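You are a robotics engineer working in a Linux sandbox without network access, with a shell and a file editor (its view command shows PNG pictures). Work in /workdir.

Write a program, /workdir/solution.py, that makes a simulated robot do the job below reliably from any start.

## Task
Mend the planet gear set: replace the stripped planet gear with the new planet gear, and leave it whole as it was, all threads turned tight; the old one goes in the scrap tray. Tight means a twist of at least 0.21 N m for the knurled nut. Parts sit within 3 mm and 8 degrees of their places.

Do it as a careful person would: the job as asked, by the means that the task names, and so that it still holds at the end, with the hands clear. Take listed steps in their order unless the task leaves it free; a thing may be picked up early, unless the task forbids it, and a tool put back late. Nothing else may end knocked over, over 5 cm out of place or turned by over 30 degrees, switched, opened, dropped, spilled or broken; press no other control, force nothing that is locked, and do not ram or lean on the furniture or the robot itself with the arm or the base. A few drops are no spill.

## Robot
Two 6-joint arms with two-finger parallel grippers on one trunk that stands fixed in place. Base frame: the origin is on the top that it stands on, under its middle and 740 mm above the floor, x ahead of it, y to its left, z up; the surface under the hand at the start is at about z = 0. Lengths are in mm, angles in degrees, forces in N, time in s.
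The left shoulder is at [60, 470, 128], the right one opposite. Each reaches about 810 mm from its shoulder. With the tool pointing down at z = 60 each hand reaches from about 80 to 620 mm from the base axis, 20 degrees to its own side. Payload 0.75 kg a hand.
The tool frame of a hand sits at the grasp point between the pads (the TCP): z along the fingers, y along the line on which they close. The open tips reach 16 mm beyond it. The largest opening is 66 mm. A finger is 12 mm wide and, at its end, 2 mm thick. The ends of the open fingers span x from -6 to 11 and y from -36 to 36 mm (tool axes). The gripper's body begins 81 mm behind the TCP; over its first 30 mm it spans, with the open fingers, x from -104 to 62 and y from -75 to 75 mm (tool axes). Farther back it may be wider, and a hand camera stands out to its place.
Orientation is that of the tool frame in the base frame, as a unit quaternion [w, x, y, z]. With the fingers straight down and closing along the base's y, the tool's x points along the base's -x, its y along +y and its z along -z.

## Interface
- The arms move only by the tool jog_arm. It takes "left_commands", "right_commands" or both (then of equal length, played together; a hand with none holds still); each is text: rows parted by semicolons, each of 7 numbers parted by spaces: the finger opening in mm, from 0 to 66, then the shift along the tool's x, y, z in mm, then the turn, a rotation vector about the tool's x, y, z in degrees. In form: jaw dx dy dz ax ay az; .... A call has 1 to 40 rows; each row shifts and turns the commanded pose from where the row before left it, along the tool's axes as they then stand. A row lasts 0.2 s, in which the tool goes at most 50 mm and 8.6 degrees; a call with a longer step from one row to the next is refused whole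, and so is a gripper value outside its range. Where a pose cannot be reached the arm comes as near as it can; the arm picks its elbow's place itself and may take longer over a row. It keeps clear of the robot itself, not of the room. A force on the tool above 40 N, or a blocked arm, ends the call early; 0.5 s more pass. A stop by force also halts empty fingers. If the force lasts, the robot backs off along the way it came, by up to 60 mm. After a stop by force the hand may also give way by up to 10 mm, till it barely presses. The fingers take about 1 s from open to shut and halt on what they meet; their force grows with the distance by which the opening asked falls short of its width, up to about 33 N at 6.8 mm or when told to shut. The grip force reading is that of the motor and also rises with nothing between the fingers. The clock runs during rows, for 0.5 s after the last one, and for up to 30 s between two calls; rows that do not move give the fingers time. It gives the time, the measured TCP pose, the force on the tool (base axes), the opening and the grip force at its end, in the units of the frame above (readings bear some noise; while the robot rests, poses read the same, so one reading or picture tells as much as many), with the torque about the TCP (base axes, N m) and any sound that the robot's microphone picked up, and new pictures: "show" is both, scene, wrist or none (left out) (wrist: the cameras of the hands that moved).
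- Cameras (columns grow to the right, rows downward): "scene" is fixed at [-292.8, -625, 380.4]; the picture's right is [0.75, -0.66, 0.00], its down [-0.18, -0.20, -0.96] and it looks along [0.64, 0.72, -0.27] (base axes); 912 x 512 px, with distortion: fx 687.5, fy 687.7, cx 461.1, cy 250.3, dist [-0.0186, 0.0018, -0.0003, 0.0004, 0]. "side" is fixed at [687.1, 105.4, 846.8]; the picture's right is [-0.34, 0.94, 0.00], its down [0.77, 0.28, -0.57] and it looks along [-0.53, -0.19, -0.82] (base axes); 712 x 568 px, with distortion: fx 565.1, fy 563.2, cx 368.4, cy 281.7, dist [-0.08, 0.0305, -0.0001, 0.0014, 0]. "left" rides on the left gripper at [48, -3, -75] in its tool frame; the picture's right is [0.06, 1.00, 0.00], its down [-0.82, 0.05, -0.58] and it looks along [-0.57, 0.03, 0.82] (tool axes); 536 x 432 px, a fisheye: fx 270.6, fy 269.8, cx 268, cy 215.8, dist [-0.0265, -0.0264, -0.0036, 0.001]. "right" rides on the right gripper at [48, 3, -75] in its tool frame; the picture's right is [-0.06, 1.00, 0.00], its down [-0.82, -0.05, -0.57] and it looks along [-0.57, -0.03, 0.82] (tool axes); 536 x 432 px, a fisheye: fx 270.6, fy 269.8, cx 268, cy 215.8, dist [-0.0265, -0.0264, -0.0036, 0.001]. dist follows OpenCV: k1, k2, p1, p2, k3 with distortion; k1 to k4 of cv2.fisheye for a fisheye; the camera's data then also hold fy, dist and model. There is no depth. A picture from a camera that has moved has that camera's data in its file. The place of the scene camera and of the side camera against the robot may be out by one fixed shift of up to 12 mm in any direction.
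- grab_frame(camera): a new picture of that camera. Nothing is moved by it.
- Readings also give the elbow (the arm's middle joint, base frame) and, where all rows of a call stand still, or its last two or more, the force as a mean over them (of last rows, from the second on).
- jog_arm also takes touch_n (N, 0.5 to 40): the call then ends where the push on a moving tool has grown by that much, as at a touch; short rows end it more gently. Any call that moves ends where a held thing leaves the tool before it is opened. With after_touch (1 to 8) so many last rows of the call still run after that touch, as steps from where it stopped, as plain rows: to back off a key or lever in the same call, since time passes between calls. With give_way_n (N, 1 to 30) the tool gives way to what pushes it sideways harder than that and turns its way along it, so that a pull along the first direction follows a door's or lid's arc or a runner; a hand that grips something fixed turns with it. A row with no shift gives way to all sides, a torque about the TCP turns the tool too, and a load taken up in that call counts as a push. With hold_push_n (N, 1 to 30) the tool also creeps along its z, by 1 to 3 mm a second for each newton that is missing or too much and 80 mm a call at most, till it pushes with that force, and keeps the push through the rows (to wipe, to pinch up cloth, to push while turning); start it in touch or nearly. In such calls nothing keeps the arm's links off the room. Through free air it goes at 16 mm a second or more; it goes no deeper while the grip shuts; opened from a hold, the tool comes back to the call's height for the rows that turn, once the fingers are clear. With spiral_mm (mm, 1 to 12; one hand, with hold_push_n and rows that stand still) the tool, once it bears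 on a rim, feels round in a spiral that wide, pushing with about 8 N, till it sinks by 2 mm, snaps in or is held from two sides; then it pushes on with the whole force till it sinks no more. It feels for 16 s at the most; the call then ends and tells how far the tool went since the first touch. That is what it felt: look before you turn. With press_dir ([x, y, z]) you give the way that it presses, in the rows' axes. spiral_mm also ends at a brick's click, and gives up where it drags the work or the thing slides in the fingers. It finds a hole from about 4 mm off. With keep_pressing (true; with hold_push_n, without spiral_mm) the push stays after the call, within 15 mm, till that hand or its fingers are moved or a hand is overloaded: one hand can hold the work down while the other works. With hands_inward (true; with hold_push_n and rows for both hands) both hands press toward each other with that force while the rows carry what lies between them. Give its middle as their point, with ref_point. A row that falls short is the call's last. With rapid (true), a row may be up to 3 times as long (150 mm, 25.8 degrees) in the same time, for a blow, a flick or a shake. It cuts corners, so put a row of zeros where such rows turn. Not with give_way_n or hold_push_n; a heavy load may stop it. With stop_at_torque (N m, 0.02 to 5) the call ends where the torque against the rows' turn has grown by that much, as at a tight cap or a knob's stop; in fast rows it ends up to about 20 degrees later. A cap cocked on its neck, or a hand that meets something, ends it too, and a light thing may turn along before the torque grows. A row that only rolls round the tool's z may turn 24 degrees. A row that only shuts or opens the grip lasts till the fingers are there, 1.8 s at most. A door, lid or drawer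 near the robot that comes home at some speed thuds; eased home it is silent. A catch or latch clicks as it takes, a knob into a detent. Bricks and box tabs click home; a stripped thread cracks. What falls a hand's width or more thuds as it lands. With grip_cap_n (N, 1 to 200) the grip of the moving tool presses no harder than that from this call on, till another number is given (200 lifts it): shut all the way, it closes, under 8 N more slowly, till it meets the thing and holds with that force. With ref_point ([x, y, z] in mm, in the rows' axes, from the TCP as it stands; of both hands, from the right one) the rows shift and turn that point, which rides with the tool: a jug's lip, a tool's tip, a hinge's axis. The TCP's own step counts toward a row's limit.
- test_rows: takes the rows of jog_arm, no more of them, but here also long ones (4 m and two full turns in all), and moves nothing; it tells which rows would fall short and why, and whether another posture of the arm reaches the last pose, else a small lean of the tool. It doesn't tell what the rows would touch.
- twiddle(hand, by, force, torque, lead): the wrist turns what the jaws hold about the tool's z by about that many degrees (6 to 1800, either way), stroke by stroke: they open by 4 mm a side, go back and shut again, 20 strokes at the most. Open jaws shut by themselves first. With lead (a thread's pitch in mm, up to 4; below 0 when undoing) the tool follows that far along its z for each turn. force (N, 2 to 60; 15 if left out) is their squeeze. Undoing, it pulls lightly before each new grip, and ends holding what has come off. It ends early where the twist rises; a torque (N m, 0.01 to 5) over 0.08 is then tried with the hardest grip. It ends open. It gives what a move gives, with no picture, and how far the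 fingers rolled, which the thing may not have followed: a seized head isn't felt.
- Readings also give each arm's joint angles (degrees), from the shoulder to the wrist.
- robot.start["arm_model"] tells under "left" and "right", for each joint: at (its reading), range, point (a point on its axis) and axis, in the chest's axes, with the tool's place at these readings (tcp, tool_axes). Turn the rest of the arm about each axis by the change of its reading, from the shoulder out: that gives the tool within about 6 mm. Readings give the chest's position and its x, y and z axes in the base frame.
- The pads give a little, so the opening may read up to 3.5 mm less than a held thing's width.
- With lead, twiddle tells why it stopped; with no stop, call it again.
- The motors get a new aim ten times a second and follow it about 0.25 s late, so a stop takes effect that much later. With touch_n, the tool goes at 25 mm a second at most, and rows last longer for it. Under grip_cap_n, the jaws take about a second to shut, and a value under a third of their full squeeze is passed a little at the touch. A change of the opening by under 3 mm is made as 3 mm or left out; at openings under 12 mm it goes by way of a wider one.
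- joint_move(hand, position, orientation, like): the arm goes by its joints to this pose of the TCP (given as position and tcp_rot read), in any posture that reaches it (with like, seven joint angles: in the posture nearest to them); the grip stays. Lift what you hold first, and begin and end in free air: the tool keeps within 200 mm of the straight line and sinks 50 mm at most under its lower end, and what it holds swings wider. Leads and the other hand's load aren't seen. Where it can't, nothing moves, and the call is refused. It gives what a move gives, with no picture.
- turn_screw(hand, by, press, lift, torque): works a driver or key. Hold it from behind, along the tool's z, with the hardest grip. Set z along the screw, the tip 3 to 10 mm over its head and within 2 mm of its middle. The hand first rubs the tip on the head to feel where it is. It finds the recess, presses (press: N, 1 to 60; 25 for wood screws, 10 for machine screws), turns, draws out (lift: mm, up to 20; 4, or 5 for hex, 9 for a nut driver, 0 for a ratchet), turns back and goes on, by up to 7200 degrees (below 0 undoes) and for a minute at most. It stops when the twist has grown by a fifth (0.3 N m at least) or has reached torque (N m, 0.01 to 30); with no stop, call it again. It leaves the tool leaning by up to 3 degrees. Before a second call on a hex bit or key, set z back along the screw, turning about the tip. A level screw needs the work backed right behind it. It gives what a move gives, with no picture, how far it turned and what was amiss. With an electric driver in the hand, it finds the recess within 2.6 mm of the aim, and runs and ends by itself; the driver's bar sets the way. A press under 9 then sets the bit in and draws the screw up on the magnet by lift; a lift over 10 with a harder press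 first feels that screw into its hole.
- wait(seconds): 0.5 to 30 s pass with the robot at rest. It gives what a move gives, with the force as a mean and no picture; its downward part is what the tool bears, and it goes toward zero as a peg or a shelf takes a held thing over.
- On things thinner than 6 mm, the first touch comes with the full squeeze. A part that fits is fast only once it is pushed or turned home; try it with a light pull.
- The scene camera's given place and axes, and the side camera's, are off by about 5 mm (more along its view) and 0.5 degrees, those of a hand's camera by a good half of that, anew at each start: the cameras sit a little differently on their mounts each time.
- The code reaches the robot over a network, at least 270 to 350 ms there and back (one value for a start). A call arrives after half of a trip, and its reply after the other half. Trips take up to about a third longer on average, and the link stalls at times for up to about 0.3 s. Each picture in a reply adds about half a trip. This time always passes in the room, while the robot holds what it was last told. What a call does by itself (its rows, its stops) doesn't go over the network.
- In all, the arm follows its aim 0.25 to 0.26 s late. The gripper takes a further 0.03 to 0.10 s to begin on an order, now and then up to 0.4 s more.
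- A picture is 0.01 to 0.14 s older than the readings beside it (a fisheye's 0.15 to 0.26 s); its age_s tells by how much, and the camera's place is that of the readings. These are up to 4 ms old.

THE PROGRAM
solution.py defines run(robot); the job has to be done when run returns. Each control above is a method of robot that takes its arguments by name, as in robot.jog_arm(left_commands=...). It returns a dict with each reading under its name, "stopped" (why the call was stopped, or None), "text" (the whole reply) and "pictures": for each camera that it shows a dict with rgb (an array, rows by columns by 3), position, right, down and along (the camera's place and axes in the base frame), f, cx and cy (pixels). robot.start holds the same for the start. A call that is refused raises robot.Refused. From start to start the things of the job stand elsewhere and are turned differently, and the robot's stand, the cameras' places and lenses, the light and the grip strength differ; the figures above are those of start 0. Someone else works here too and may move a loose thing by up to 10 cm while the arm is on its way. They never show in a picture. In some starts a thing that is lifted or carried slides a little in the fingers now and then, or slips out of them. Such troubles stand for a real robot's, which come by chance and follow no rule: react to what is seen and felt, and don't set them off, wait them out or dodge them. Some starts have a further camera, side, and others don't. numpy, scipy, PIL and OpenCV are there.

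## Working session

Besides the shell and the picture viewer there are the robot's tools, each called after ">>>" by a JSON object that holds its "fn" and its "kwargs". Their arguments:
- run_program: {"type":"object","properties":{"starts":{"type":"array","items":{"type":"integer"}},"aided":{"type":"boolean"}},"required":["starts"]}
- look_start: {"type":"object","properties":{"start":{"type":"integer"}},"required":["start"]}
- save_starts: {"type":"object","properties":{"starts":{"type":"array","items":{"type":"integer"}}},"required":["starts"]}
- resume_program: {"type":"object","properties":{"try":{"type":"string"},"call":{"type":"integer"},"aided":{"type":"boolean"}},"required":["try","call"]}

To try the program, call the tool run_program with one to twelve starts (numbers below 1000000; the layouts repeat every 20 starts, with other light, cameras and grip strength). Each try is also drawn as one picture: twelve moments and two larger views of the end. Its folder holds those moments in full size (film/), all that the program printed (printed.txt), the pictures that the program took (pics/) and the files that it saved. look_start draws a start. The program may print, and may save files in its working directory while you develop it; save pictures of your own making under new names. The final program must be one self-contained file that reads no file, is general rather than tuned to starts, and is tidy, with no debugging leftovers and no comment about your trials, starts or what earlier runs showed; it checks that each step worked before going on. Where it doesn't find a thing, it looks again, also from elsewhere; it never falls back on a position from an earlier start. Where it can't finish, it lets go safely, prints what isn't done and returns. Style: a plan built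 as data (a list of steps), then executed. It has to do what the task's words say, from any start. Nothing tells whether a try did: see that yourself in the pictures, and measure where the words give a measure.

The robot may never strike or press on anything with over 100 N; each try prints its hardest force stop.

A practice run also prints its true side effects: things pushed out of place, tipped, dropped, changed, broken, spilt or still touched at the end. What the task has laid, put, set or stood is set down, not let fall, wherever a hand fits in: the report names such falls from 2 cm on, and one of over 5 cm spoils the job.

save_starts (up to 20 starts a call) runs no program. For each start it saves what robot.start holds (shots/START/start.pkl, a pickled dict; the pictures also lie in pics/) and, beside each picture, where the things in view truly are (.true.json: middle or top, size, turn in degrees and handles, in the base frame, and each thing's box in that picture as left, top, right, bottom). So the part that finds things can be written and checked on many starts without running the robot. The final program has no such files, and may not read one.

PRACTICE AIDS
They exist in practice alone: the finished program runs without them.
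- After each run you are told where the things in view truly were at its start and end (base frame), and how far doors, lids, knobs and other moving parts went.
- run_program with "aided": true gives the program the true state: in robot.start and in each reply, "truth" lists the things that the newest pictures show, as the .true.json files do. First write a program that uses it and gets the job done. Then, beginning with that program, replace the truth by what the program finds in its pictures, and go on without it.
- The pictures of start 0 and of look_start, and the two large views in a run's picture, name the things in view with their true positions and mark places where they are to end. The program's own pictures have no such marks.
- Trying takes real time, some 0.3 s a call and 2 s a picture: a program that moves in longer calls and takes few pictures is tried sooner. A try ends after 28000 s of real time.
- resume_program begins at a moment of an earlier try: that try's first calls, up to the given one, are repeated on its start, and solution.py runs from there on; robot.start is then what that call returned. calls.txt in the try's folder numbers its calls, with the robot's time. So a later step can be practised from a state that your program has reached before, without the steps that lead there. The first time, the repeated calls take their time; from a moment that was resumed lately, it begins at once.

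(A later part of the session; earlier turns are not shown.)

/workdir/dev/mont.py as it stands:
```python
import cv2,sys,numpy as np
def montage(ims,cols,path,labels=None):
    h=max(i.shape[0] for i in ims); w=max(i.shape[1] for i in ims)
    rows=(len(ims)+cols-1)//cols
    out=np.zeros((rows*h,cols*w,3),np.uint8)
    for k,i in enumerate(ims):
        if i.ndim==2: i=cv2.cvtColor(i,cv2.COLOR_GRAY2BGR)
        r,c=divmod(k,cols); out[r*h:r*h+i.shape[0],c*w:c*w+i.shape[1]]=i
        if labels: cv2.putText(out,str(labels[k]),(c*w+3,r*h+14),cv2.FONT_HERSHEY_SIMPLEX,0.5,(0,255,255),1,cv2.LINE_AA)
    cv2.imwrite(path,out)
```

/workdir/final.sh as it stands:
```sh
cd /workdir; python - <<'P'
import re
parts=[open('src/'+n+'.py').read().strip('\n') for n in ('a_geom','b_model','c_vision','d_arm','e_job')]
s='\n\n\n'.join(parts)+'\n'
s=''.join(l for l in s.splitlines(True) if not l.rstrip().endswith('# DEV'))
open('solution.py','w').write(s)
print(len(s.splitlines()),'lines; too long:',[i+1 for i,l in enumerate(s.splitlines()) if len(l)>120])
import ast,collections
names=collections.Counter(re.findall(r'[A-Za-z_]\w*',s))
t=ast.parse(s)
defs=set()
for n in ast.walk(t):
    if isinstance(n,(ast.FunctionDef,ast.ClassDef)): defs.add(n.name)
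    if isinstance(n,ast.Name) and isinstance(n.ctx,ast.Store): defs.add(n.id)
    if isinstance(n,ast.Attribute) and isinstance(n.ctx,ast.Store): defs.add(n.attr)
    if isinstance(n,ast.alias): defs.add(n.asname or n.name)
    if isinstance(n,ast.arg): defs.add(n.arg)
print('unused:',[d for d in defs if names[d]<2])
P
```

>>> {"fn": "run_program", "kwargs": {"starts": [181,182,183,184,185,186,192,193,194,196,197,199], "aided": true}}

```text
start 181: the program ran to its end; ended at 884 s after 287 calls; force stops 0; side effects: none; picture: runs/031_start181/film.png
truly, at the start (base frame, mm): planet gear middle [334.0, -80.0, 53.0], turned -90.0 degrees; planet gear middle [283.0, -51.0, 53.0], turned -90.0 degrees; planet gear middle [118.0, -125.0, 7.0], turned 105.0 degrees; gear retainer middle [308.0, -80.0, 67.0], turned -90.0 degrees; brass collar middle [300.0, -80.0, 78.0], turned -90.0 degrees; knurled nut middle [300.0, -80.0, 89.0], turned -90.0 degrees; stripped planet gear middle [283.0, -110.0, 53.0], turned -90.0 degrees; scrap scrap tray top [280.0, 150.0, 4.0], turned -90.0 degrees; leaflet middle [479.0, -208.0, 133.0], turned -92.0 degrees; planet carrier middle [300.0, -80.0, 55.0], turned -90.0 degrees; scrap tray middle [280.0, 150.0, 18.0], turned -90.0 degrees
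truly, at the end (base frame, mm): planet gear middle [334.0, -80.0, 53.0], turned -89.0 degrees; planet gear middle [283.0, -51.0, 53.0], turned -90.0 degrees; planet gear middle [118.0, -125.0, 7.0], turned 105.0 degrees; gear retainer middle [309.0, -80.0, 67.0], turned -89.0 degrees; brass collar middle [53.0, -25.0, 11.0], turned 129.0 degrees; knurled nut middle [301.0, -193.0, 6.0], turned -80.0 degrees; stripped planet gear middle [283.0, -110.0, 53.0], turned -89.0 degrees; scrap scrap tray top [280.0, 150.0, 4.0], turned -90.0 degrees; scrap tray middle [280.0, 150.0, 18.0], turned -90.0 degrees; leaflet middle [479.0, -208.0, 133.0], turned -92.0 degrees; planet carrier middle [300.0, -80.0, 55.0], turned -90.0 degrees
DROP collar 112 [-89.   3. 122.] T[-247.   55.   11.] y129 t90 f-4
Trouble when trying to take the collar off: test
Trouble when trying to take the collar off: the collar is nowhere to be seen
Trouble when trying to take the collar off: the collar is nowhere to be seen
Trouble when trying to take the collar off: the collar is nowhere to be seen
Trouble when trying to take the collar off: the collar is nowhere to be seen
Not done: take the collar off; take the retainer off; put the stripped gear in the scrap tray; put the new gear on its pin; put the retainer back; put the collar back; screw the nut on; turn the nut tight; take the hands clear.

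start 182: the program ran to its end; ended at 837 s after 397 calls; force stops 0; side effects: none; picture: runs/031_start182/film.png
truly, at the start (base frame, mm): planet gear middle [184.0, 20.0, 53.0], turned -90.0 degrees; planet gear middle [133.0, 49.0, 53.0], turned -90.0 degrees; planet gear middle [101.0, -199.0, 7.0], turned -79.0 degrees; gear retainer middle [159.0, 20.0, 67.0], turned -90.0 degrees; brass collar middle [150.0, 20.0, 78.0], turned -90.0 degrees; knurled nut middle [150.0, 20.0, 89.0], turned -90.0 degrees; stripped planet gear middle [133.0, -9.0, 53.0], turned -90.0 degrees; scrap scrap tray top [130.0, 250.0, 4.0], turned -90.0 degrees; leaflet middle [392.0, 66.0, 133.0], turned -92.0 degrees; planet carrier middle [150.0, 20.0, 55.0], turned -90.0 degrees; scrap tray middle [130.0, 250.0, 18.0], turned -90.0 degrees
truly, at the end (base frame, mm): planet gear middle [184.0, 19.0, 53.0], turned -91.0 degrees; planet gear middle [133.0, 49.0, 53.0], turned -91.0 degrees; planet gear middle [132.0, -9.0, 53.0], turned -95.0 degrees; gear retainer middle [158.0, 20.0, 67.0], turned -92.0 degrees; brass collar middle [150.0, 20.0, 78.0], turned 105.0 degrees; knurled nut middle [150.0, 20.0, 89.0], turned -138.0 degrees; stripped planet gear middle [130.0, 248.0, 11.0], turned -149.0 degrees; scrap scrap tray top [130.0, 250.0, 4.0], turned -90.0 degrees; scrap tray middle [130.0, 250.0, 18.0], turned -90.0 degrees; leaflet middle [392.0, 66.0, 133.0], turned -92.0 degrees; planet carrier middle [150.0, 20.0, 55.0], turned -91.0 degrees
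DROP nut 94 [  1. -40. 118.] T[  0.  -1. 108.] y64 t0 f102
Trouble when trying to unscrew the nut: test
DROP collar 114 [ -23. -102.  121.] T[ 0. -1. 79.] y-90 t0 f74
Trouble when trying to take the collar off: test
DROP new gear 196 [-22. -76. 121.] T[ -49. -219.    7.] y-79 t0 f0
Trouble when trying to put the new gear on its pin: test
The gear set is mended.

start 183: the program ran to its end; ended at 719 s after 364 calls; force stops 0; side effects: none; picture: runs/031_start183/film.png
truly, at the start (base frame, mm): planet gear middle [184.0, -30.0, 53.0], turned -90.0 degrees; planet gear middle [133.0, -1.0, 53.0], turned -90.0 degrees; planet gear middle [255.0, -15.0, 7.0], turned 180.0 degrees; gear retainer middle [158.0, -30.0, 67.0], turned -90.0 degrees; brass collar middle [150.0, -30.0, 78.0], turned -90.0 degrees; knurled nut middle [150.0, -30.0, 89.0], turned -90.0 degrees; stripped planet gear middle [133.0, -59.0, 53.0], turned -90.0 degrees; scrap scrap tray top [130.0, 200.0, 4.0], turned -90.0 degrees; leaflet middle [447.0, 52.0, 133.0], turned -80.0 degrees; planet carrier middle [150.0, -30.0, 55.0], turned -90.0 degrees; scrap tray middle [130.0, 200.0, 18.0], turned -90.0 degrees
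truly, at the end (base frame, mm): planet gear middle [184.0, -31.0, 53.0], turned -91.0 degrees; planet gear middle [134.0, 0.0, 53.0], turned -91.0 degrees; planet gear middle [132.0, -59.0, 53.0], turned -152.0 degrees; gear retainer middle [159.0, -30.0, 67.0], turned -92.0 degrees; brass collar middle [150.0, -30.0, 78.0], turned -144.0 degrees; knurled nut middle [150.0, -30.0, 89.0], turned 103.0 degrees; stripped planet gear middle [132.0, 200.0, 11.0], turned -149.0 degrees; scrap scrap tray top [130.0, 200.0, 4.0], turned -90.0 degrees; scrap tray middle [130.0, 200.0, 18.0], turned -90.0 degrees; planet carrier middle [150.0, -30.0, 55.0], turned -91.0 degrees; leaflet middle [447.0, 52.0, 133.0], turned -80.0 degrees
DROP collar 112 [ -67. -104.   41.] T[ -69. -104.    5.] y-138 t0 f0
Trouble when trying to take the collar off: test
DROP retainer 210 [133. -89. 125.] T[141. -91.   7.] y-91 t0 f0
Trouble when trying to put the retainer back: test
DROP collar 250 [ -68. -105.   73.] T[ -68. -105.    5.] y-141 t0 f0
Trouble when trying to put the collar back: test
The gear set is mended.

start 184: the program ran to its end; ended at 1053 s after 411 calls; force stops 0; side effects: none; picture: runs/031_start184/film.png
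truly, at the start (base frame, mm): planet gear middle [384.0, -30.0, 53.0], turned -90.0 degrees; planet gear middle [333.0, -1.0, 53.0], turned -90.0 degrees; planet gear middle [356.0, -227.0, 7.0], turned 71.0 degrees; gear retainer middle [358.0, -30.0, 67.0], turned -90.0 degrees; brass collar middle [350.0, -30.0, 78.0], turned -90.0 degrees; knurled nut middle [350.0, -30.0, 89.0], turned -90.0 degrees; stripped planet gear middle [333.0, -60.0, 53.0], turned -90.0 degrees; scrap scrap tray top [330.0, 200.0, 4.0], turned -90.0 degrees; planet carrier middle [350.0, -30.0, 55.0], turned -90.0 degrees; scrap tray middle [330.0, 200.0, 18.0], turned -90.0 degrees; leaflet middle [586.0, -61.0, 133.0], turned -93.0 degrees
truly, at the end (base frame, mm): planet gear middle [384.0, -30.0, 53.0], turned -90.0 degrees; planet gear middle [333.0, -1.0, 53.0], turned -90.0 degrees; planet gear middle [350.0, -123.0, 15.0], turned 103.0 degrees; gear retainer middle [219.0, 17.0, 7.0], turned -89.0 degrees; brass collar middle [238.0, -75.0, 5.0], turned -77.0 degrees; knurled nut middle [343.0, -146.0, 6.0], turned -76.0 degrees; stripped planet gear middle [329.0, 199.0, 11.0], turned -44.0 degrees; scrap scrap tray top [330.0, 200.0, 4.0], turned -90.0 degrees; scrap tray middle [330.0, 200.0, 18.0], turned -90.0 degrees; planet carrier middle [350.0, -30.0, 55.0], turned -90.0 degrees; leaflet middle [586.0, -61.0, 133.0], turned -93.0 degrees
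DROP new gear 214 [   2. -168.  122.] T[   4. -189.    7.] y68 t0 f0
Trouble when trying to put the new gear on its pin: test
DROP new gear 230 [-15. -32. 121.] T[  0. -93.  15.] y103 t22 f-3
Trouble when trying to put the new gear on its pin: test
Trouble when trying to put the new gear on its pin: the new gear is nowhere to be seen
Trouble when trying to put the new gear on its pin: the new gear is nowhere to be seen
Trouble when trying to put the new gear on its pin: the new gear is nowhere to be seen
Not done: put the new gear on its pin; put the retainer back; put the collar back; screw the nut on; turn the nut tight; take the hands clear.

start 185: the program ran to its end; ended at 847 s after 407 calls; force stops 0; side effects: none; picture: runs/031_start185/film.png
truly, at the start (base frame, mm): planet gear middle [184.0, 20.0, 53.0], turned -90.0 degrees; planet gear middle [133.0, 49.0, 53.0], turned -90.0 degrees; planet gear middle [215.0, -110.0, 7.0], turned -74.0 degrees; gear retainer middle [159.0, 20.0, 67.0], turned -90.0 degrees; brass collar middle [150.0, 20.0, 78.0], turned -90.0 degrees; knurled nut middle [150.0, 20.0, 89.0], turned -90.0 degrees; stripped planet gear middle [133.0, -9.0, 53.0], turned -90.0 degrees; scrap scrap tray top [130.0, 250.0, 4.0], turned -90.0 degrees; leaflet middle [443.0, 71.0, 133.0], turned -100.0 degrees; planet carrier middle [150.0, 20.0, 55.0], turned -90.0 degrees; scrap tray middle [130.0, 250.0, 18.0], turned -90.0 degrees
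truly, at the end (base frame, mm): planet gear middle [184.0, 19.0, 53.0], turned -91.0 degrees; planet gear middle [134.0, 49.0, 53.0], turned -91.0 degrees; planet gear middle [133.0, -9.0, 53.0], turned -47.0 degrees; gear retainer middle [159.0, 19.0, 67.0], turned -92.0 degrees; brass collar middle [150.0, 20.0, 78.0], turned -48.0 degrees; knurled nut middle [150.0, 20.0, 89.0], turned 149.0 degrees; stripped planet gear middle [134.0, 249.0, 11.0], turned -149.0 degrees; scrap scrap tray top [130.0, 250.0, 4.0], turned -90.0 degrees; scrap tray middle [130.0, 250.0, 18.0], turned -90.0 degrees; planet carrier middle [150.0, 20.0, 55.0], turned -91.0 degrees; leaflet middle [476.0, 64.0, 133.0], turned -91.0 degrees
DROP nut 99 [-12. -91. 121.] T[ 255. -199.   15.] y152 t90 f-2
Trouble when trying to unscrew the nut: test
DROP nut 116 [ 255. -200.  153.] T[ 258. -201.   15.] y-36 t90 f-2
Trouble when trying to unscrew the nut: test
Trouble when trying to unscrew the nut: the nut is not between the fingers
DROP retainer 210 [140.  77. 123.] T[149.  76.   7.] y-91 t0 f0
Trouble when trying to take the retainer off: test
The gear set is mended.

start 186: the program ran to its end; ended at 806 s after 394 calls; force stops 0; side effects: none; picture: runs/031_start186/film.png
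truly, at the start (base frame, mm): planet gear middle [184.0, 20.0, 53.0], turned -90.0 degrees; planet gear middle [133.0, 49.0, 53.0], turned -90.0 degrees; planet gear middle [258.0, -247.0, 7.0], turned 96.0 degrees; gear retainer middle [159.0, 20.0, 67.0], turned -90.0 degrees; brass collar middle [150.0, 20.0, 78.0], turned -90.0 degrees; knurled nut middle [150.0, 20.0, 89.0], turned -90.0 degrees; stripped planet gear middle [133.0, -9.0, 53.0], turned -90.0 degrees; scrap scrap tray top [130.0, 250.0, 4.0], turned -90.0 degrees; leaflet middle [353.0, 97.0, 133.0], turned -82.0 degrees; planet carrier middle [150.0, 20.0, 55.0], turned -90.0 degrees; scrap tray middle [130.0, 250.0, 18.0], turned -90.0 degrees
truly, at the end (base frame, mm): planet gear middle [184.0, 19.0, 53.0], turned -91.0 degrees; planet gear middle [134.0, 49.0, 53.0], turned -91.0 degrees; planet gear middle [133.0, -9.0, 53.0], turned 132.0 degrees; gear retainer middle [159.0, 19.0, 67.0], turned -92.0 degrees; brass collar middle [150.0, 20.0, 78.0], turned -84.0 degrees; knurled nut middle [150.0, 20.0, 89.0], turned 98.0 degrees; stripped planet gear middle [131.0, 244.0, 11.0], turned -88.0 degrees; scrap scrap tray top [130.0, 250.0, 4.0], turned -90.0 degrees; scrap tray middle [130.0, 250.0, 18.0], turned -90.0 degrees; leaflet middle [353.0, 97.0, 133.0], turned -82.0 degrees; planet carrier middle [150.0, 20.0, 55.0], turned -91.0 degrees
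DROP nut 97 [  1. -38. 121.] T[ 177. -300.   15.] y-47 t90 f-6
Trouble when trying to unscrew the nut: test
DROP nut 122 [ 178. -300.  124.] T[ 195. -289.    6.] y-90 t0 f0
Trouble when trying to unscrew the nut: test
DROP old gear 197 [-18. 163. 160.] T[-20.  97.   7.] y-119 t0 f0
Trouble when trying to put the stripped gear in the scrap tray: test
The gear set is mended.

start 192: the program ran to its end; ended at 900 s after 277 calls; force stops 0; side effects: none; picture: runs/031_start192/film.png
truly, at the start (base frame, mm): planet gear middle [284.0, -130.0, 53.0], turned -90.0 degrees; planet gear middle [233.0, -101.0, 53.0], turned -90.0 degrees; planet gear middle [377.0, -55.0, 7.0], turned -69.0 degrees; gear retainer middle [258.0, -130.0, 67.0], turned -90.0 degrees; brass collar middle [250.0, -130.0, 78.0], turned -90.0 degrees; knurled nut middle [250.0, -130.0, 89.0], turned -90.0 degrees; stripped planet gear middle [233.0, -159.0, 53.0], turned -90.0 degrees; scrap scrap tray top [230.0, 100.0, 4.0], turned -90.0 degrees; planet carrier middle [250.0, -130.0, 55.0], turned -90.0 degrees; leaflet middle [554.0, -80.0, 133.0], turned -83.0 degrees; scrap tray middle [230.0, 100.0, 18.0], turned -90.0 degrees
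truly, at the end (base frame, mm): planet gear middle [284.0, -130.0, 53.0], turned -90.0 degrees; planet gear middle [233.0, -101.0, 53.0], turned -90.0 degrees; planet gear middle [377.0, -55.0, 7.0], turned -69.0 degrees; gear retainer middle [258.0, -130.0, 67.0], turned -90.0 degrees; brass collar middle [250.0, -130.0, 79.0], turned -93.0 degrees; knurled nut middle [456.0, -176.0, 15.0], turned 9.0 degrees; stripped planet gear middle [233.0, -160.0, 53.0], turned -90.0 degrees; scrap scrap tray top [230.0, 100.0, 4.0], turned -90.0 degrees; planet carrier middle [250.0, -130.0, 55.0], turned -90.0 degrees; scrap tray middle [230.0, 100.0, 18.0], turned -90.0 degrees; leaflet middle [554.0, -80.0, 133.0], turned -83.0 degrees
DROP nut 89 [  0. -36. 119.] T[206. -46.  15.] y9 t90 f-3
Trouble when trying to unscrew the nut: test
Trouble when trying to unscrew the nut: the nut is nowhere to be seen
Trouble when trying to unscrew the nut: the nut is nowhere to be seen
Trouble when trying to unscrew the nut: the nut is nowhere to be seen
Trouble when trying to unscrew the nut: the nut is nowhere to be seen
Not done: unscrew the nut; take the collar off; take the retainer off; put the stripped gear in the scrap tray; put the new gear on its pin; put the retainer back; put the collar back; screw the nut on; turn the nut tight; take the hands clear.

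start 193: the program ran to its end; ended at 720 s after 344 calls; force stops 0; side effects: none; picture: runs/031_start193/film.png
truly, at the start (base frame, mm): planet gear middle [234.0, -30.0, 53.0], turned -90.0 degrees; planet gear middle [183.0, -1.0, 53.0], turned -90.0 degrees; planet gear middle [266.0, -191.0, 7.0], turned -92.0 degrees; gear retainer middle [208.0, -30.0, 67.0], turned -90.0 degrees; brass collar middle [200.0, -30.0, 78.0], turned -90.0 degrees; knurled nut middle [200.0, -30.0, 89.0], turned -90.0 degrees; stripped planet gear middle [183.0, -59.0, 53.0], turned -90.0 degrees; scrap scrap tray top [180.0, 200.0, 4.0], turned -90.0 degrees; leaflet middle [467.0, -111.0, 133.0], turned -86.0 degrees; planet carrier middle [200.0, -30.0, 55.0], turned -90.0 degrees; scrap tray middle [180.0, 200.0, 18.0], turned -90.0 degrees
truly, at the end (base frame, mm): planet gear middle [234.0, -31.0, 53.0], turned -91.0 degrees; planet gear middle [184.0, -1.0, 53.0], turned -91.0 degrees; planet gear middle [182.0, -59.0, 53.0], turned -49.0 degrees; gear retainer middle [209.0, -30.0, 67.0], turned -92.0 degrees; brass collar middle [200.0, -30.0, 78.0], turned -94.0 degrees; knurled nut middle [200.0, -30.0, 89.0], turned 84.0 degrees; stripped planet gear middle [180.0, 199.0, 11.0], turned -150.0 degrees; scrap scrap tray top [180.0, 200.0, 4.0], turned -90.0 degrees; scrap tray middle [180.0, 200.0, 18.0], turned -90.0 degrees; leaflet middle [467.0, -111.0, 133.0], turned -86.0 degrees; planet carrier middle [200.0, -30.0, 55.0], turned -91.0 degrees
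The gear set is mended.

start 194: the program ran to its end; ended at 808 s after 400 calls; force stops 0; side effects: none; picture: runs/031_start194/film.png
truly, at the start (base frame, mm): planet gear middle [334.0, 20.0, 53.0], turned -90.0 degrees; planet gear middle [283.0, 49.0, 53.0], turned -90.0 degrees; planet gear middle [241.0, -248.0, 7.0], turned -58.0 degrees; gear retainer middle [309.0, 20.0, 67.0], turned -90.0 degrees; brass collar middle [300.0, 20.0, 78.0], turned -90.0 degrees; knurled nut middle [300.0, 20.0, 89.0], turned -90.0 degrees; stripped planet gear middle [283.0, -10.0, 53.0], turned -90.0 degrees; scrap scrap tray top [280.0, 250.0, 4.0], turned -90.0 degrees; planet carrier middle [300.0, 20.0, 55.0], turned -90.0 degrees; scrap tray middle [280.0, 250.0, 18.0], turned -90.0 degrees; leaflet middle [548.0, 7.0, 133.0], turned -89.0 degrees
truly, at the end (base frame, mm): planet gear middle [334.0, 19.0, 53.0], turned -91.0 degrees; planet gear middle [284.0, 50.0, 53.0], turned -91.0 degrees; planet gear middle [282.0, -9.0, 53.0], turned -15.0 degrees; gear retainer middle [309.0, 19.0, 67.0], turned -92.0 degrees; brass collar middle [300.0, 20.0, 78.0], turned -167.0 degrees; knurled nut middle [300.0, 20.0, 89.0], turned 58.0 degrees; stripped planet gear middle [281.0, 247.0, 11.0], turned -180.0 degrees; scrap scrap tray top [280.0, 250.0, 4.0], turned -90.0 degrees; scrap tray middle [280.0, 250.0, 18.0], turned -90.0 degrees; planet carrier middle [300.0, 20.0, 55.0], turned -91.0 degrees
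DROP collar 124 [-111.   42.  119.] T[-70.  30.   5.] y-100 t0 f0
Trouble when trying to take the collar off: test
DROP retainer 224 [-62.  37. 128.] T[-108.   70.    7.] y-91 t0 f0
Trouble when trying to put the retainer back: test
DROP collar 270 [-22.   8. 123.] T[-82.  27.   5.] y-118 t0 f0
Trouble when trying to put the collar back: test
Trouble when trying to screw the nut on: stopped in row 8 (right hand): the held thing left the tool; the commanded pose is now the measured one
The gear set is mended.

start 196: the program ran to its end; ended at 764 s after 375 calls; force stops 0; side effects: none; picture: runs/031_start196/film.png
truly, at the start (base frame, mm): planet gear middle [234.0, 20.0, 53.0], turned -90.0 degrees; planet gear middle [183.0, 49.0, 53.0], turned -90.0 degrees; planet gear middle [227.0, 129.0, 7.0], turned 64.0 degrees; gear retainer middle [209.0, 20.0, 67.0], turned -90.0 degrees; brass collar middle [200.0, 20.0, 78.0], turned -90.0 degrees; knurled nut middle [200.0, 20.0, 89.0], turned -90.0 degrees; stripped planet gear middle [183.0, -9.0, 53.0], turned -90.0 degrees; scrap scrap tray top [180.0, 250.0, 4.0], turned -90.0 degrees; leaflet middle [451.0, -34.0, 133.0], turned -90.0 degrees; planet carrier middle [200.0, 20.0, 55.0], turned -90.0 degrees; scrap tray middle [180.0, 250.0, 18.0], turned -90.0 degrees
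truly, at the end (base frame, mm): planet gear middle [234.0, 19.0, 53.0], turned -91.0 degrees; planet gear middle [184.0, 50.0, 53.0], turned -91.0 degrees; planet gear middle [183.0, -9.0, 53.0], turned -161.0 degrees; gear retainer middle [209.0, 20.0, 67.0], turned -92.0 degrees; brass collar middle [200.0, 20.0, 78.0], turned -83.0 degrees; knurled nut middle [200.0, 20.0, 89.0], turned 86.0 degrees; stripped planet gear middle [180.0, 249.0, 11.0], turned 135.0 degrees; scrap scrap tray top [180.0, 250.0, 4.0], turned -90.0 degrees; scrap tray middle [180.0, 250.0, 18.0], turned -90.0 degrees; planet carrier middle [200.0, 20.0, 55.0], turned -91.0 degrees; leaflet middle [451.0, -34.0, 133.0], turned -90.0 degrees
DROP nut 95 [ -1. -38. 118.] T[ 67. -77.  15.] y-90 t90 f-5
Trouble when trying to unscrew the nut: test
DROP nut 111 [ 68. -77. 118.] T[ 97. -76.   6.] y-36 t0 f0
Trouble when trying to unscrew the nut: test
DROP old gear 186 [-18. 155. 159.] T[-20.  95.   7.] y-120 t0 f0
Trouble when trying to put the stripped gear in the scrap tray: test
The gear set is mended.

start 197: the program ran to its end; ended at 837 s after 431 calls; force stops 0; side effects: none; picture: runs/031_start197/film.png
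truly, at the start (base frame, mm): planet gear middle [334.0, 20.0, 53.0], turned -90.0 degrees; planet gear middle [283.0, 49.0, 53.0], turned -90.0 degrees; planet gear middle [122.0, -219.0, 7.0], turned 176.0 degrees; gear retainer middle [309.0, 20.0, 67.0], turned -90.0 degrees; brass collar middle [300.0, 20.0, 78.0], turned -90.0 degrees; knurled nut middle [300.0, 20.0, 89.0], turned -90.0 degrees; stripped planet gear middle [283.0, -10.0, 53.0], turned -90.0 degrees; scrap scrap tray top [280.0, 250.0, 4.0], turned -90.0 degrees; planet carrier middle [300.0, 20.0, 55.0], turned -90.0 degrees; scrap tray middle [280.0, 250.0, 18.0], turned -90.0 degrees; leaflet middle [540.0, 34.0, 133.0], turned -109.0 degrees
truly, at the end (base frame, mm): planet gear middle [334.0, 19.0, 53.0], turned -91.0 degrees; planet gear middle [284.0, 49.0, 53.0], turned -91.0 degrees; planet gear middle [283.0, -9.0, 53.0], turned 155.0 degrees; gear retainer middle [309.0, 20.0, 67.0], turned -92.0 degrees; brass collar middle [300.0, 20.0, 78.0], turned -168.0 degrees; knurled nut middle [300.0, 20.0, 89.0], turned 128.0 degrees; stripped planet gear middle [281.0, 248.0, 11.0], turned -150.0 degrees; scrap scrap tray top [280.0, 250.0, 4.0], turned -90.0 degrees; scrap tray middle [280.0, 250.0, 18.0], turned -90.0 degrees; planet carrier middle [300.0, 20.0, 55.0], turned -91.0 degrees; leaflet middle [540.0, 34.0, 133.0], turned -109.0 degrees
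DROP retainer 138 [  0.  -2. 109.] T[ 7. -3. 67.] y-112 t0 f61
Trouble when trying to take the retainer off: test
DROP new gear 211 [-139. -185.  122.] T[-166. -224.    7.] y171 t0 f0
Trouble when trying to put the new gear on its pin: test
Trouble when trying to screw the nut on: stopped in row 7 (left hand): the held thing left the tool; the commanded pose is now the measured one
DROP nut 340 [-112.   33.  119.] T[-113.   32.    6.] y-22 t0 f0
Trouble when trying to screw the nut on: test
The gear set is mended.

start 199: the program ran to its end; ended at 731 s after 363 calls; force stops 0; side effects: pg gear worn was dropped, not set down; stripped planet gear was let fall 9 cm into its place; picture: runs/031_start199/film.png
truly, at the start (base frame, mm): planet gear middle [184.0, -80.0, 53.0], turned -90.0 degrees; planet gear middle [133.0, -51.0, 53.0], turned -90.0 degrees; planet gear middle [277.0, -253.0, 7.0], turned 21.0 degrees; gear retainer middle [158.0, -80.0, 67.0], turned -90.0 degrees; brass collar middle [150.0, -80.0, 78.0], turned -90.0 degrees; knurled nut middle [150.0, -80.0, 89.0], turned -90.0 degrees; stripped planet gear middle [133.0, -109.0, 53.0], turned -90.0 degrees; scrap scrap tray top [130.0, 150.0, 4.0], turned -90.0 degrees; leaflet middle [443.0, -140.0, 133.0], turned -85.0 degrees; planet carrier middle [150.0, -80.0, 55.0], turned -90.0 degrees
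truly, at the end (base frame, mm): planet gear middle [184.0, -81.0, 53.0], turned -91.0 degrees; planet gear middle [134.0, -50.0, 53.0], turned -91.0 degrees; planet gear middle [133.0, -109.0, 53.0], turned 81.0 degrees; gear retainer middle [159.0, -80.0, 67.0], turned -92.0 degrees; brass collar middle [150.0, -80.0, 78.0], turned -35.0 degrees; knurled nut middle [150.0, -80.0, 89.0], turned -98.0 degrees; stripped planet gear middle [127.0, 169.0, 11.0], turned -96.0 degrees; scrap scrap tray top [130.0, 150.0, 4.0], turned -90.0 degrees; scrap tray middle [130.0, 150.0, 18.0], turned -90.0 degrees; planet carrier middle [150.0, -80.0, 55.0], turned -91.0 degrees; leaflet middle [443.0, -140.0, 133.0], turned -85.0 degrees
DROP nut 89 [ -0. -32. 121.] T[  22. -116.    6.] y91 t0 f0
Trouble when trying to unscrew the nut: test
DROP collar 109 [107. -17. 120.] T[ 87. -13.   5.] y-90 t0 f0
Trouble when trying to take the collar off: test
DROP old gear 185 [-12. 217. 168.] T[-23. 249.  11.] y-96 t0 f4
Trouble when trying to put the stripped gear in the scrap tray: test
The gear set is mended.
```

```bash
cd /workdir && sh final.sh && grep -n "DEV\|truth\|pickle\|open(" solution.py; cp solution.py bak/final_v1.py
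```

```text
1536 lines; too long: []
unused: []
```

>>> {"fn": "run_program", "kwargs": {"starts": [200]}}

```text
start 200: the program ran to its end; ended at 726 s after 358 calls; force stops 0; side effects: none; picture: runs/032_start200/film.png
truly, at the start (base frame, mm): planet gear middle [334.0, -80.0, 53.0], turned -90.0 degrees; planet gear middle [283.0, -51.0, 53.0], turned -90.0 degrees; planet gear middle [134.0, -170.0, 7.0], turned 123.0 degrees; gear retainer middle [308.0, -80.0, 67.0], turned -90.0 degrees; brass collar middle [300.0, -80.0, 78.0], turned -90.0 degrees; knurled nut middle [300.0, -80.0, 89.0], turned -90.0 degrees; stripped planet gear middle [283.0, -110.0, 53.0], turned -90.0 degrees; scrap scrap tray top [280.0, 150.0, 4.0], turned -90.0 degrees; scrap tray middle [280.0, 150.0, 18.0], turned -90.0 degrees; planet carrier middle [300.0, -80.0, 55.0], turned -90.0 degrees; leaflet middle [590.0, 0.0, 133.0], turned -82.0 degrees
truly, at the end (base frame, mm): planet gear middle [334.0, -81.0, 53.0], turned -91.0 degrees; planet gear middle [283.0, -51.0, 53.0], turned -91.0 degrees; planet gear middle [282.0, -109.0, 53.0], turned 153.0 degrees; gear retainer middle [309.0, -80.0, 67.0], turned -92.0 degrees; brass collar middle [300.0, -80.0, 78.0], turned -86.0 degrees; knurled nut middle [300.0, -80.0, 89.0], turned 85.0 degrees; stripped planet gear middle [281.0, 147.0, 11.0], turned -45.0 degrees; scrap scrap tray top [280.0, 150.0, 4.0], turned -90.0 degrees; scrap tray middle [280.0, 150.0, 18.0], turned -90.0 degrees; planet carrier middle [300.0, -80.0, 55.0], turned -91.0 degrees
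The gear set is mended.
```

View /workdir/runs/031_start192/film.png

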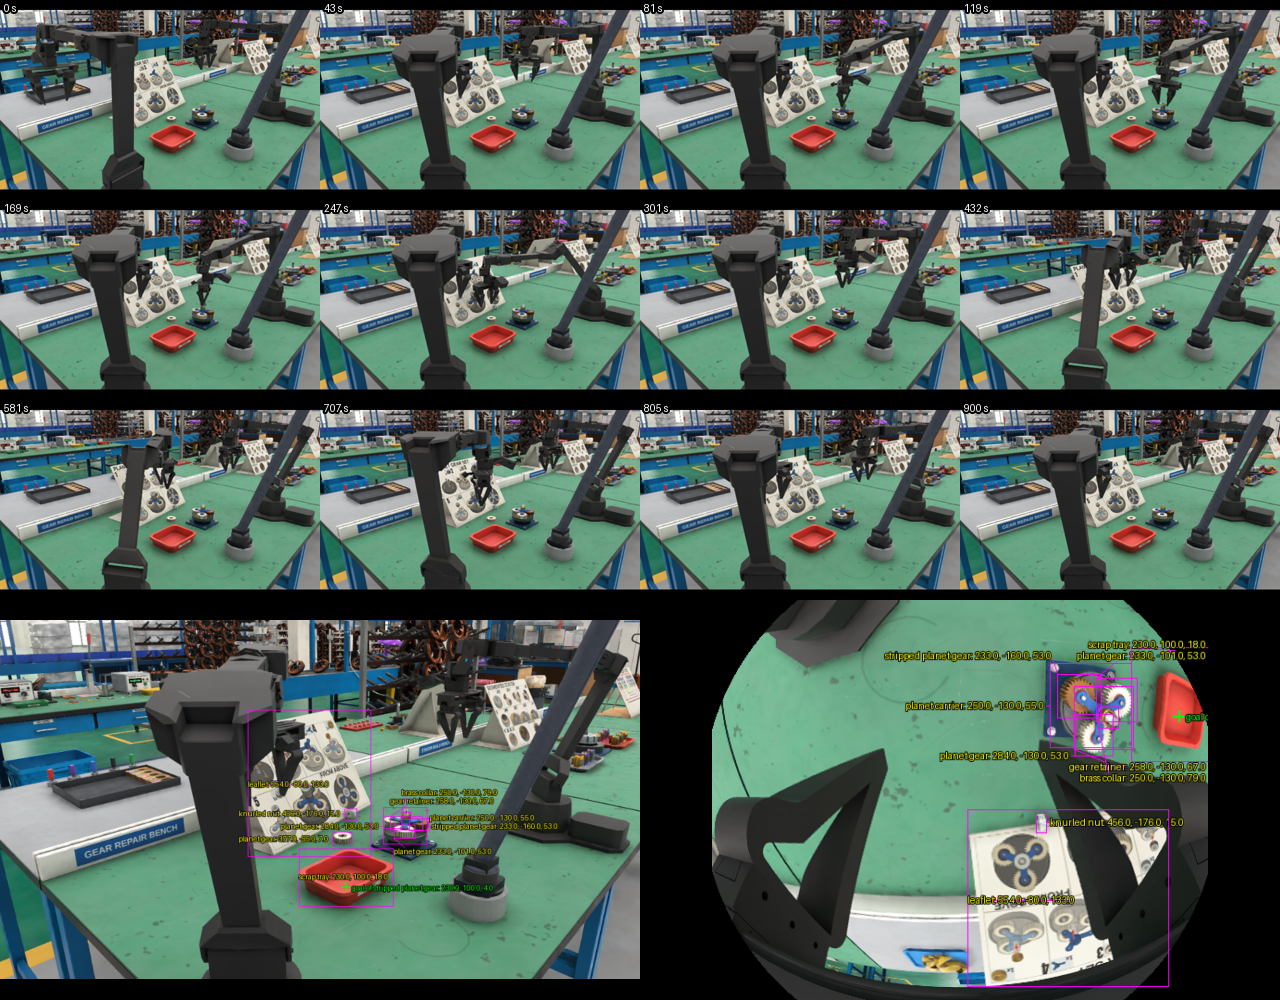

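View /workdir/runs/032_start200/film.png

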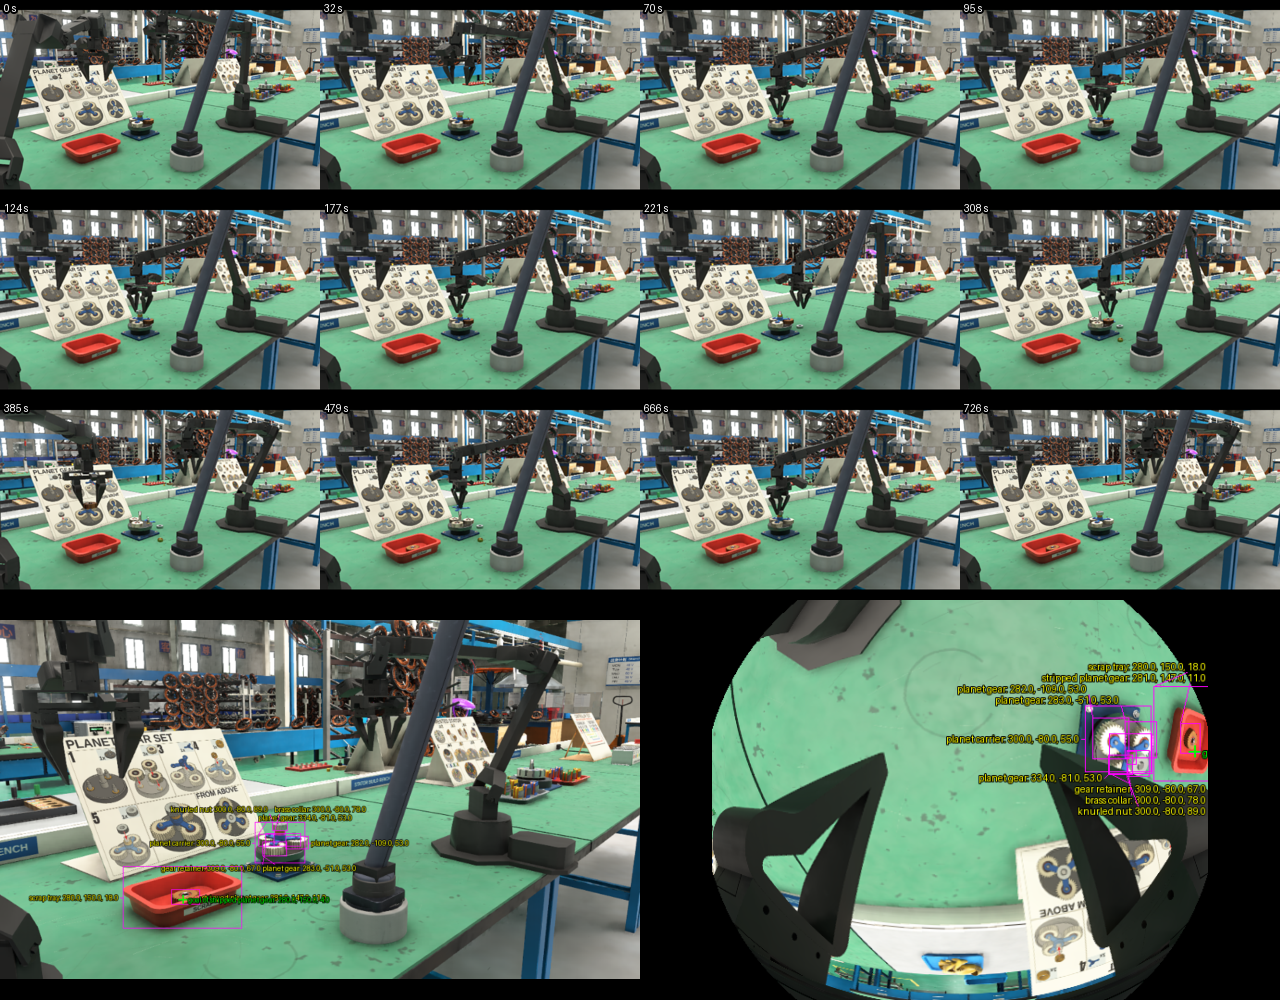

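View /workdir/runs/031_start184/film.png

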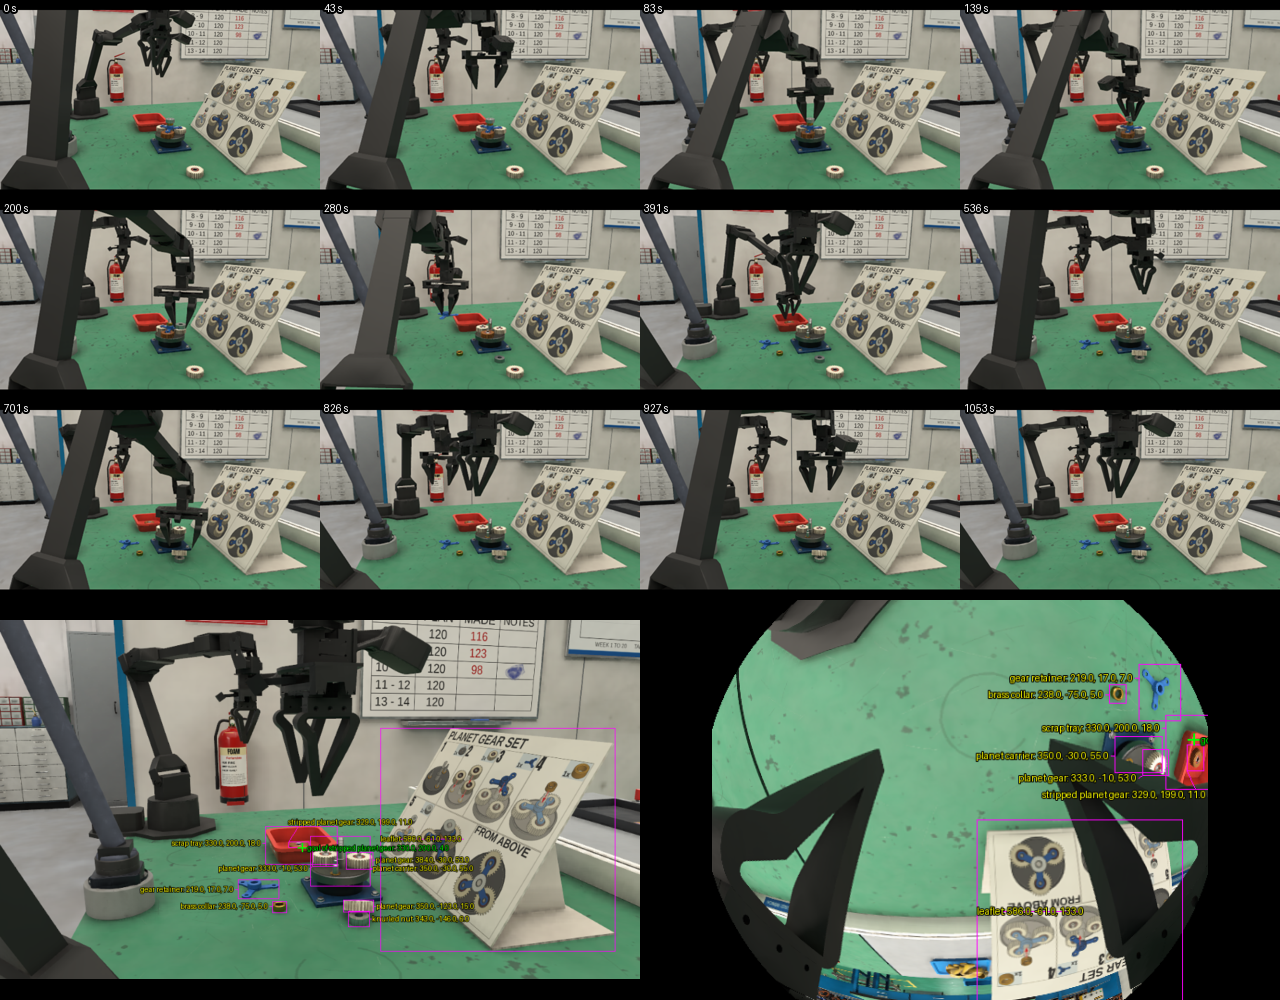

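```bash
cd /workdir && cat dev/lib.py dev/tspot.py; grep -n "TROUBLE" -A12 runs/031_start184/trace.txt | cut -c1-200 | sed -n 25,70p
```

```text
import sys,pickle,glob,time,json
sys.path.insert(0,'/workdir/dev')
for f in ('a_geom','b_model','c_vision','d_arm','e_job'):
    try: exec(compile(open(f'/workdir/src/{f}.py').read(),f'/workdir/src/{f}.py','exec'))
    except FileNotFoundError: pass
from mont import montage
np.set_printoptions(suppress=True,linewidth=200,precision=2)
def crop(rgb,c,w,size=500):
    s=size/w;o=np.array(c)-w/2
    return cv2.warpAffine(rgb[:,:,::-1].astype(np.uint8),np.array([[s,0,-s*o[0]],[0,s,-s*o[1]]]),(size,size),flags=cv2.INTER_CUBIC)
def draw(v,dbg=None,size=400):
    dbg=dbg or [v.debug]
    allp=np.concatenate([d[0] for d in dbg]);c=(allp.min(0)+allp.max(0))/2; w=(allp.max(0)-allp.min(0)).max()+20
    im=crop(v.rgb,c,w,size);s=size/w;o=c-w/2
    for px,n,m,g in dbg:
        for p,gg in zip(px,g): cv2.circle(im,tuple(int(x*16) for x in (p-o)*s),20,(0,255,255) if gg else (255,0,255),-1,cv2.LINE_AA,4)
    return im
def load(run):
    run=sorted(glob.glob(f'/workdir/runs/*{run}'))[-1]
    st,log=pickle.load(open(f'{run}/log.pkl','rb'))
    sh=pickle.load(open(f'{run}/shots.pkl','rb'))
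    for s in sh: s['pic']=list(log[s['call']-1][2]['pictures'].values())[0]
    return st,log,sh
def sview(s):
    v=View(s['pic']);v.pose=s['cam'];v.hide_fingers(s['tool'],s['opening']);return v
# replay spot() of a lost part on the recorded shots after a call: run name fromcall [n]
exec(open('/workdir/dev/lib.py').read())
run,name,c0=sys.argv[1],sys.argv[2].replace('_',' '),int(sys.argv[3])
st,log,sh=load(run)
class R: start=st
j=Job(R)
for s in [s for s in sh if s['call']>=c0][:int(sys.argv[4]) if len(sys.argv)>4 else 99]:
    j.poses={k:v for k,v in s['poses'].items() if k!=name};j.seats=s['seats'];j.missed={name:s['tool']};j.mounted=s['mounted']-{name}
    v=sview(s);r=j.spot(name,v)
    print(s['call'],s['tool'][:3,3].round(),r,*([j.poses[name][:3,3].round(1),round(tilt_of(j.poses[name]))] if r else []),'%.2f/%.2f'%(getattr(v,'match',0),getattr(v,'flat',0)))
262-235   look [ 0.3 -0.6 2.2 -0.2 -0.2 -0.2] 0.91 730
263-235   onpin new gear False [ 0. 0.3 8.1 -0.8 0.1 -0.1] 0.26 44 l0.95 T[ 0. -93. 15.] y103 t22 f-3
264-235   spot new gear True [ 2. -90.8 0.4] 34 0 T[ 0. -93. 15.] y103 t22 f-3
265-237   move r[ 3.6 -90.1 70.6] y75 t0.1 o66.0 g0 F[1. 0. 4.] q-0.02 miss [ 1.1 -1.2 0.8] 
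266-238   move r[ 2.5 -89.7 51.8] y75 t0.2 o66.0 g0 F[2. 2. 4.] q0.02 miss [-0. -0.8 0.3] 
--
344:299   TROUBLE pick_up the new gear is nowhere to be seen l[-146.5 273.7 219.6] y61 t0.1 o65.8 g0 F[ 1. -2. 2.] q-0.04 T[ 0. -93. 15.] y103 t22 f-3
345:299  TROUBLE put_on the new gear is nowhere to be seen l[-146.5 273.7 219.6] y61 t0.1 o65.8 g0 F[ 1. -2. 2.] q-0.04 T[ 0. -93. 15.] y103 t22 f-3
346-299 > unload t=669
347-299 > release t=669
348-301  jaw 66 l[-146.4 273.7 219.6] y61 t0.1 o65.8 g0 F[-0. -1. -1.] q-0.03 T[ 0. -93. 15.] y103 t22 f-3
349-302  move l[-146.5 273.9 219.7] y62 t0.1 o65.8 g0 F[ 1. 0. -2.] q0.03 miss [-0.1 0.2 -0.3] 
350-302 > put_on new gear t=674
351-302  > pick_up new gear t=674
352-303   move l[-82.6 58.6 219.4] y-66 t0.3 o65.8 g0 F[-6. 13. -6.] q0.03 miss [ 0.7 1.4 -0.6] 
353-304   look [ 0.4 0.1 -0.2 -0.1 -0.1 0.1] 0.86 587
354-304   spot new gear False T[ 0. -93. 15.] y103 t22 f-3
355-305   move l[-83.6 55.5 220.2] y54 t0.1 o65.8 g0 F[ 1. -1. -0.] q-0.05 miss [-0.4 -1.7 0.2] 
356-306   look [-0.4 -0.2 -0.1 -0.1 0.2 -0.1] 0.88 639
357-306   spot new gear True [ 4. -93.7 0.4] 73 0 T[ 0. -93. 15.] y103 t22 f-3
--
416:353   TROUBLE pick_up the new gear is nowhere to be seen l[-145.6 272. 219.2] y61 t0.5 o65.8 g0 F[-0. 2. -4.] q-0.03 T[ 0. -93. 15.] y103 t22 f-3
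417:353  TROUBLE put_on the new gear is nowhere to be seen l[-145.6 272. 219.2] y61 t0.5 o65.8 g0 F[-0. 2. -4.] q-0.03 T[ 0. -93. 15.] y103 t22 f-3
418-353 > unload t=856
419-353 > release t=856
420-355  jaw 66 l[-145.5 271.9 219.2] y61 t0.5 o65.8 g0 F[ 1. 0. -2.] q0.05 T[ 0. -93. 15.] y103 t22 f-3
421-356  move l[-145.5 271.7 220.9] y61 t0.6 o65.8 g0 F[-2. 2. -6.] q-0.01 miss [ 0. -0.2 0.9] 
422-356 > put_on new gear t=861
423-356  > pick_up new gear t=861
424-357   move l[-73.6 63.2 220.1] y-64 t0.1 o65.8 g0 F[-7. 14. -7.] q0.01 miss [-0.9 0.1 0.1] 
425-358   look [ 0.1 0. -0.2 0.2 -0.2 0.1] 0.88 680
426-358   spot new gear False T[ 0. -93. 15.] y103 t22 f-3
427-359   move l[-73.7 63.3 220.6] y56 t0.2 o65.8 g0 F[ 2. -3. 1.] q-0.02 miss [-0.9 0.3 0.6] 
428-360   look [-0.4 -0.3 -0.1 -0. 0.2 0. ] 0.87 639
429-360   spot new gear True [ 3.7 -93.8 0.4] 77 0 T[ 0. -93. 15.] y103 t22 f-3
--
488:407   TROUBLE pick_up the new gear is nowhere to be seen l[-147.4 272.5 220.8] y62 t0.2 o65.8 g0 F[-0. -1. 0.] q-0.02 T[ 0. -93. 15.] y103 t22 f-3
489:407  TROUBLE put_on the new gear is nowhere to be seen l[-147.4 272.5 220.8] y62 t0.2 o65.8 g0 F[-0. -1. 0.] q-0.02 T[ 0. -93. 15.] y103 t22 f-3
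490-407 > unload t=1043
491-407 > release t=1043
492-409  jaw 66 l[-147.1 272.3 220.8] y62 t0.3 o65.8 g0 F[ 2. -2. 1.] q0.02 T[ 0. -93. 15.] y103 t22 f-3
493-410  move l[-147.1 272.3 220.8] y62 t0.3 o65.8 g0 F[ 1. -2. 1.] q-0.02 miss [0. 0. 0.] 
494-410 > withdraw t=1048
495-411  move l[-116. 333.4 249.8] y0 t0.1 o65.8 g0 F[ 3. -1. -4.] q0.01 miss [ 1. 0.5 -0.2] 
```

```bash
cd /workdir && for d in runs/0[123]*_start*; do [ -f $d/trace.txt ] || continue; n=$(grep -n "## jog_arm.*held thing left" $d/trace.txt | head -1 | cut -d: -f1); [ -z "$n" ] && continue; t=$(tail -n +$n $d/trace.txt | grep -m1 TROUBLE | cut -c1-220); case "$t" in *test*) continue;; esac; echo "== $d: $(echo $t | sed 's/stopped in row.*measured one//' | cut -c1-70) || $(tail -n +$n $d/trace.txt | grep -m1 "spot \|onpin " | cut -c1-150)"; done; ls runs | wc -l
```

```text
== runs/012_start34: 316 TROUBLE slide_on  l[-115.1 32.5 90.1] y-60 t0.2 o0.0 g24 F[ 0. 1.  || 321   spot nut True [-114. 29.8 0.4] 0 0 T[-114. 29. 6.] y82 t0 f0
== runs/013_start49: 145 TROUBLE pick_up  r[ 0.8 0.7 121. ] y59 t0.1 o0.0 g26 F[-1. 4. 0.]  || 150  onpin retainer False [ 0. 0.2 0.7 -0.3 0. 0.3] 0.41 54 l0.33 T[ 8. 3. 67.] y-66 t0 f61
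== runs/013_start53: 315 TROUBLE slide_on  l[ 0.8 113.1 95. ] y-60 t0.2 o0.0 g27 F[-0. 0. - || 320   spot nut True [ 5. 117.6 0.6] 0 0 T[ 5. 117. 6.] y-7 t0 f0
== runs/013_start57: 91 TROUBLE lay_down  l[-107.4 39.5 120.5] y5 t0.2 o0.0 g23 F[-2. 5. -3 || 96  spot nut True [-97.3 41.2 1. ] 5 0 T[-97. 42. 6.] y-11 t0 f0
== runs/022_start75: 274 TROUBLE slide_on  r[ 8.9 -29.6 125.1] y179 t0.4 o0.0 g23 F[-1. -3. || 279   spot nut False T[-195. -146. 15.] y10 t90 f-6
== runs/024_start86: 95 TROUBLE lay_down  r[ -0.3 -44.5 122.1] y172 t0.2 o0.0 g26 F[-2. -6. || 100  spot nut False T[106. -28. 6.] y-100 t180 f0
== runs/024_start91: 135 TROUBLE pick_up  r[ 0. 0.6 105.8] y60 t0.1 o11.2 g33 F[ 1. 4. -3.] || 140  onpin retainer True [-0.1 0.1 7.8 -0.8 0.2 8.1] 0.91 125 l0.89 T[ 8. 1. 74.] y-82 t0 f68
== runs/025_start104: 210 TROUBLE slide_on  r[ -0.2 -142.1 122.3] y21 t0.3 o0.0 g25 F[-2. -2 || 215   spot new gear True [ -0.3 -161.5 0.3] 15 0 T[ -1. -161. 7.] y77 t0 f0
== runs/026_start119: 313 TROUBLE slide_on  r[ 2. -115.1 103.8] y75 t0.3 o0.0 g23 F[-1. -1.  || 318   spot nut True [ -0.3 -114.1 0.6] 90 0 T[ -1. -114. 6.] y-73 t0 f0
== runs/031_start194: 309 TROUBLE slide_on  r[ -17.4 -111. 86.1] y45 t0.6 o0.0 g24 F[2. 2. 2 || 314   spot nut True [ -16.1 -112. 0.4] 60 0 T[ -16. -112. 6.] y-82 t0 f0
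== runs/031_start197: 326 TROUBLE slide_on  l[-112.5 33.3 73.4] y-75 t0.2 o0.0 g26 F[-0. 0.  || 331   spot nut True [-113.1 32.6 -0. ] 0 0 T[-113. 33. 6.] y-23 t0 f0
163
```

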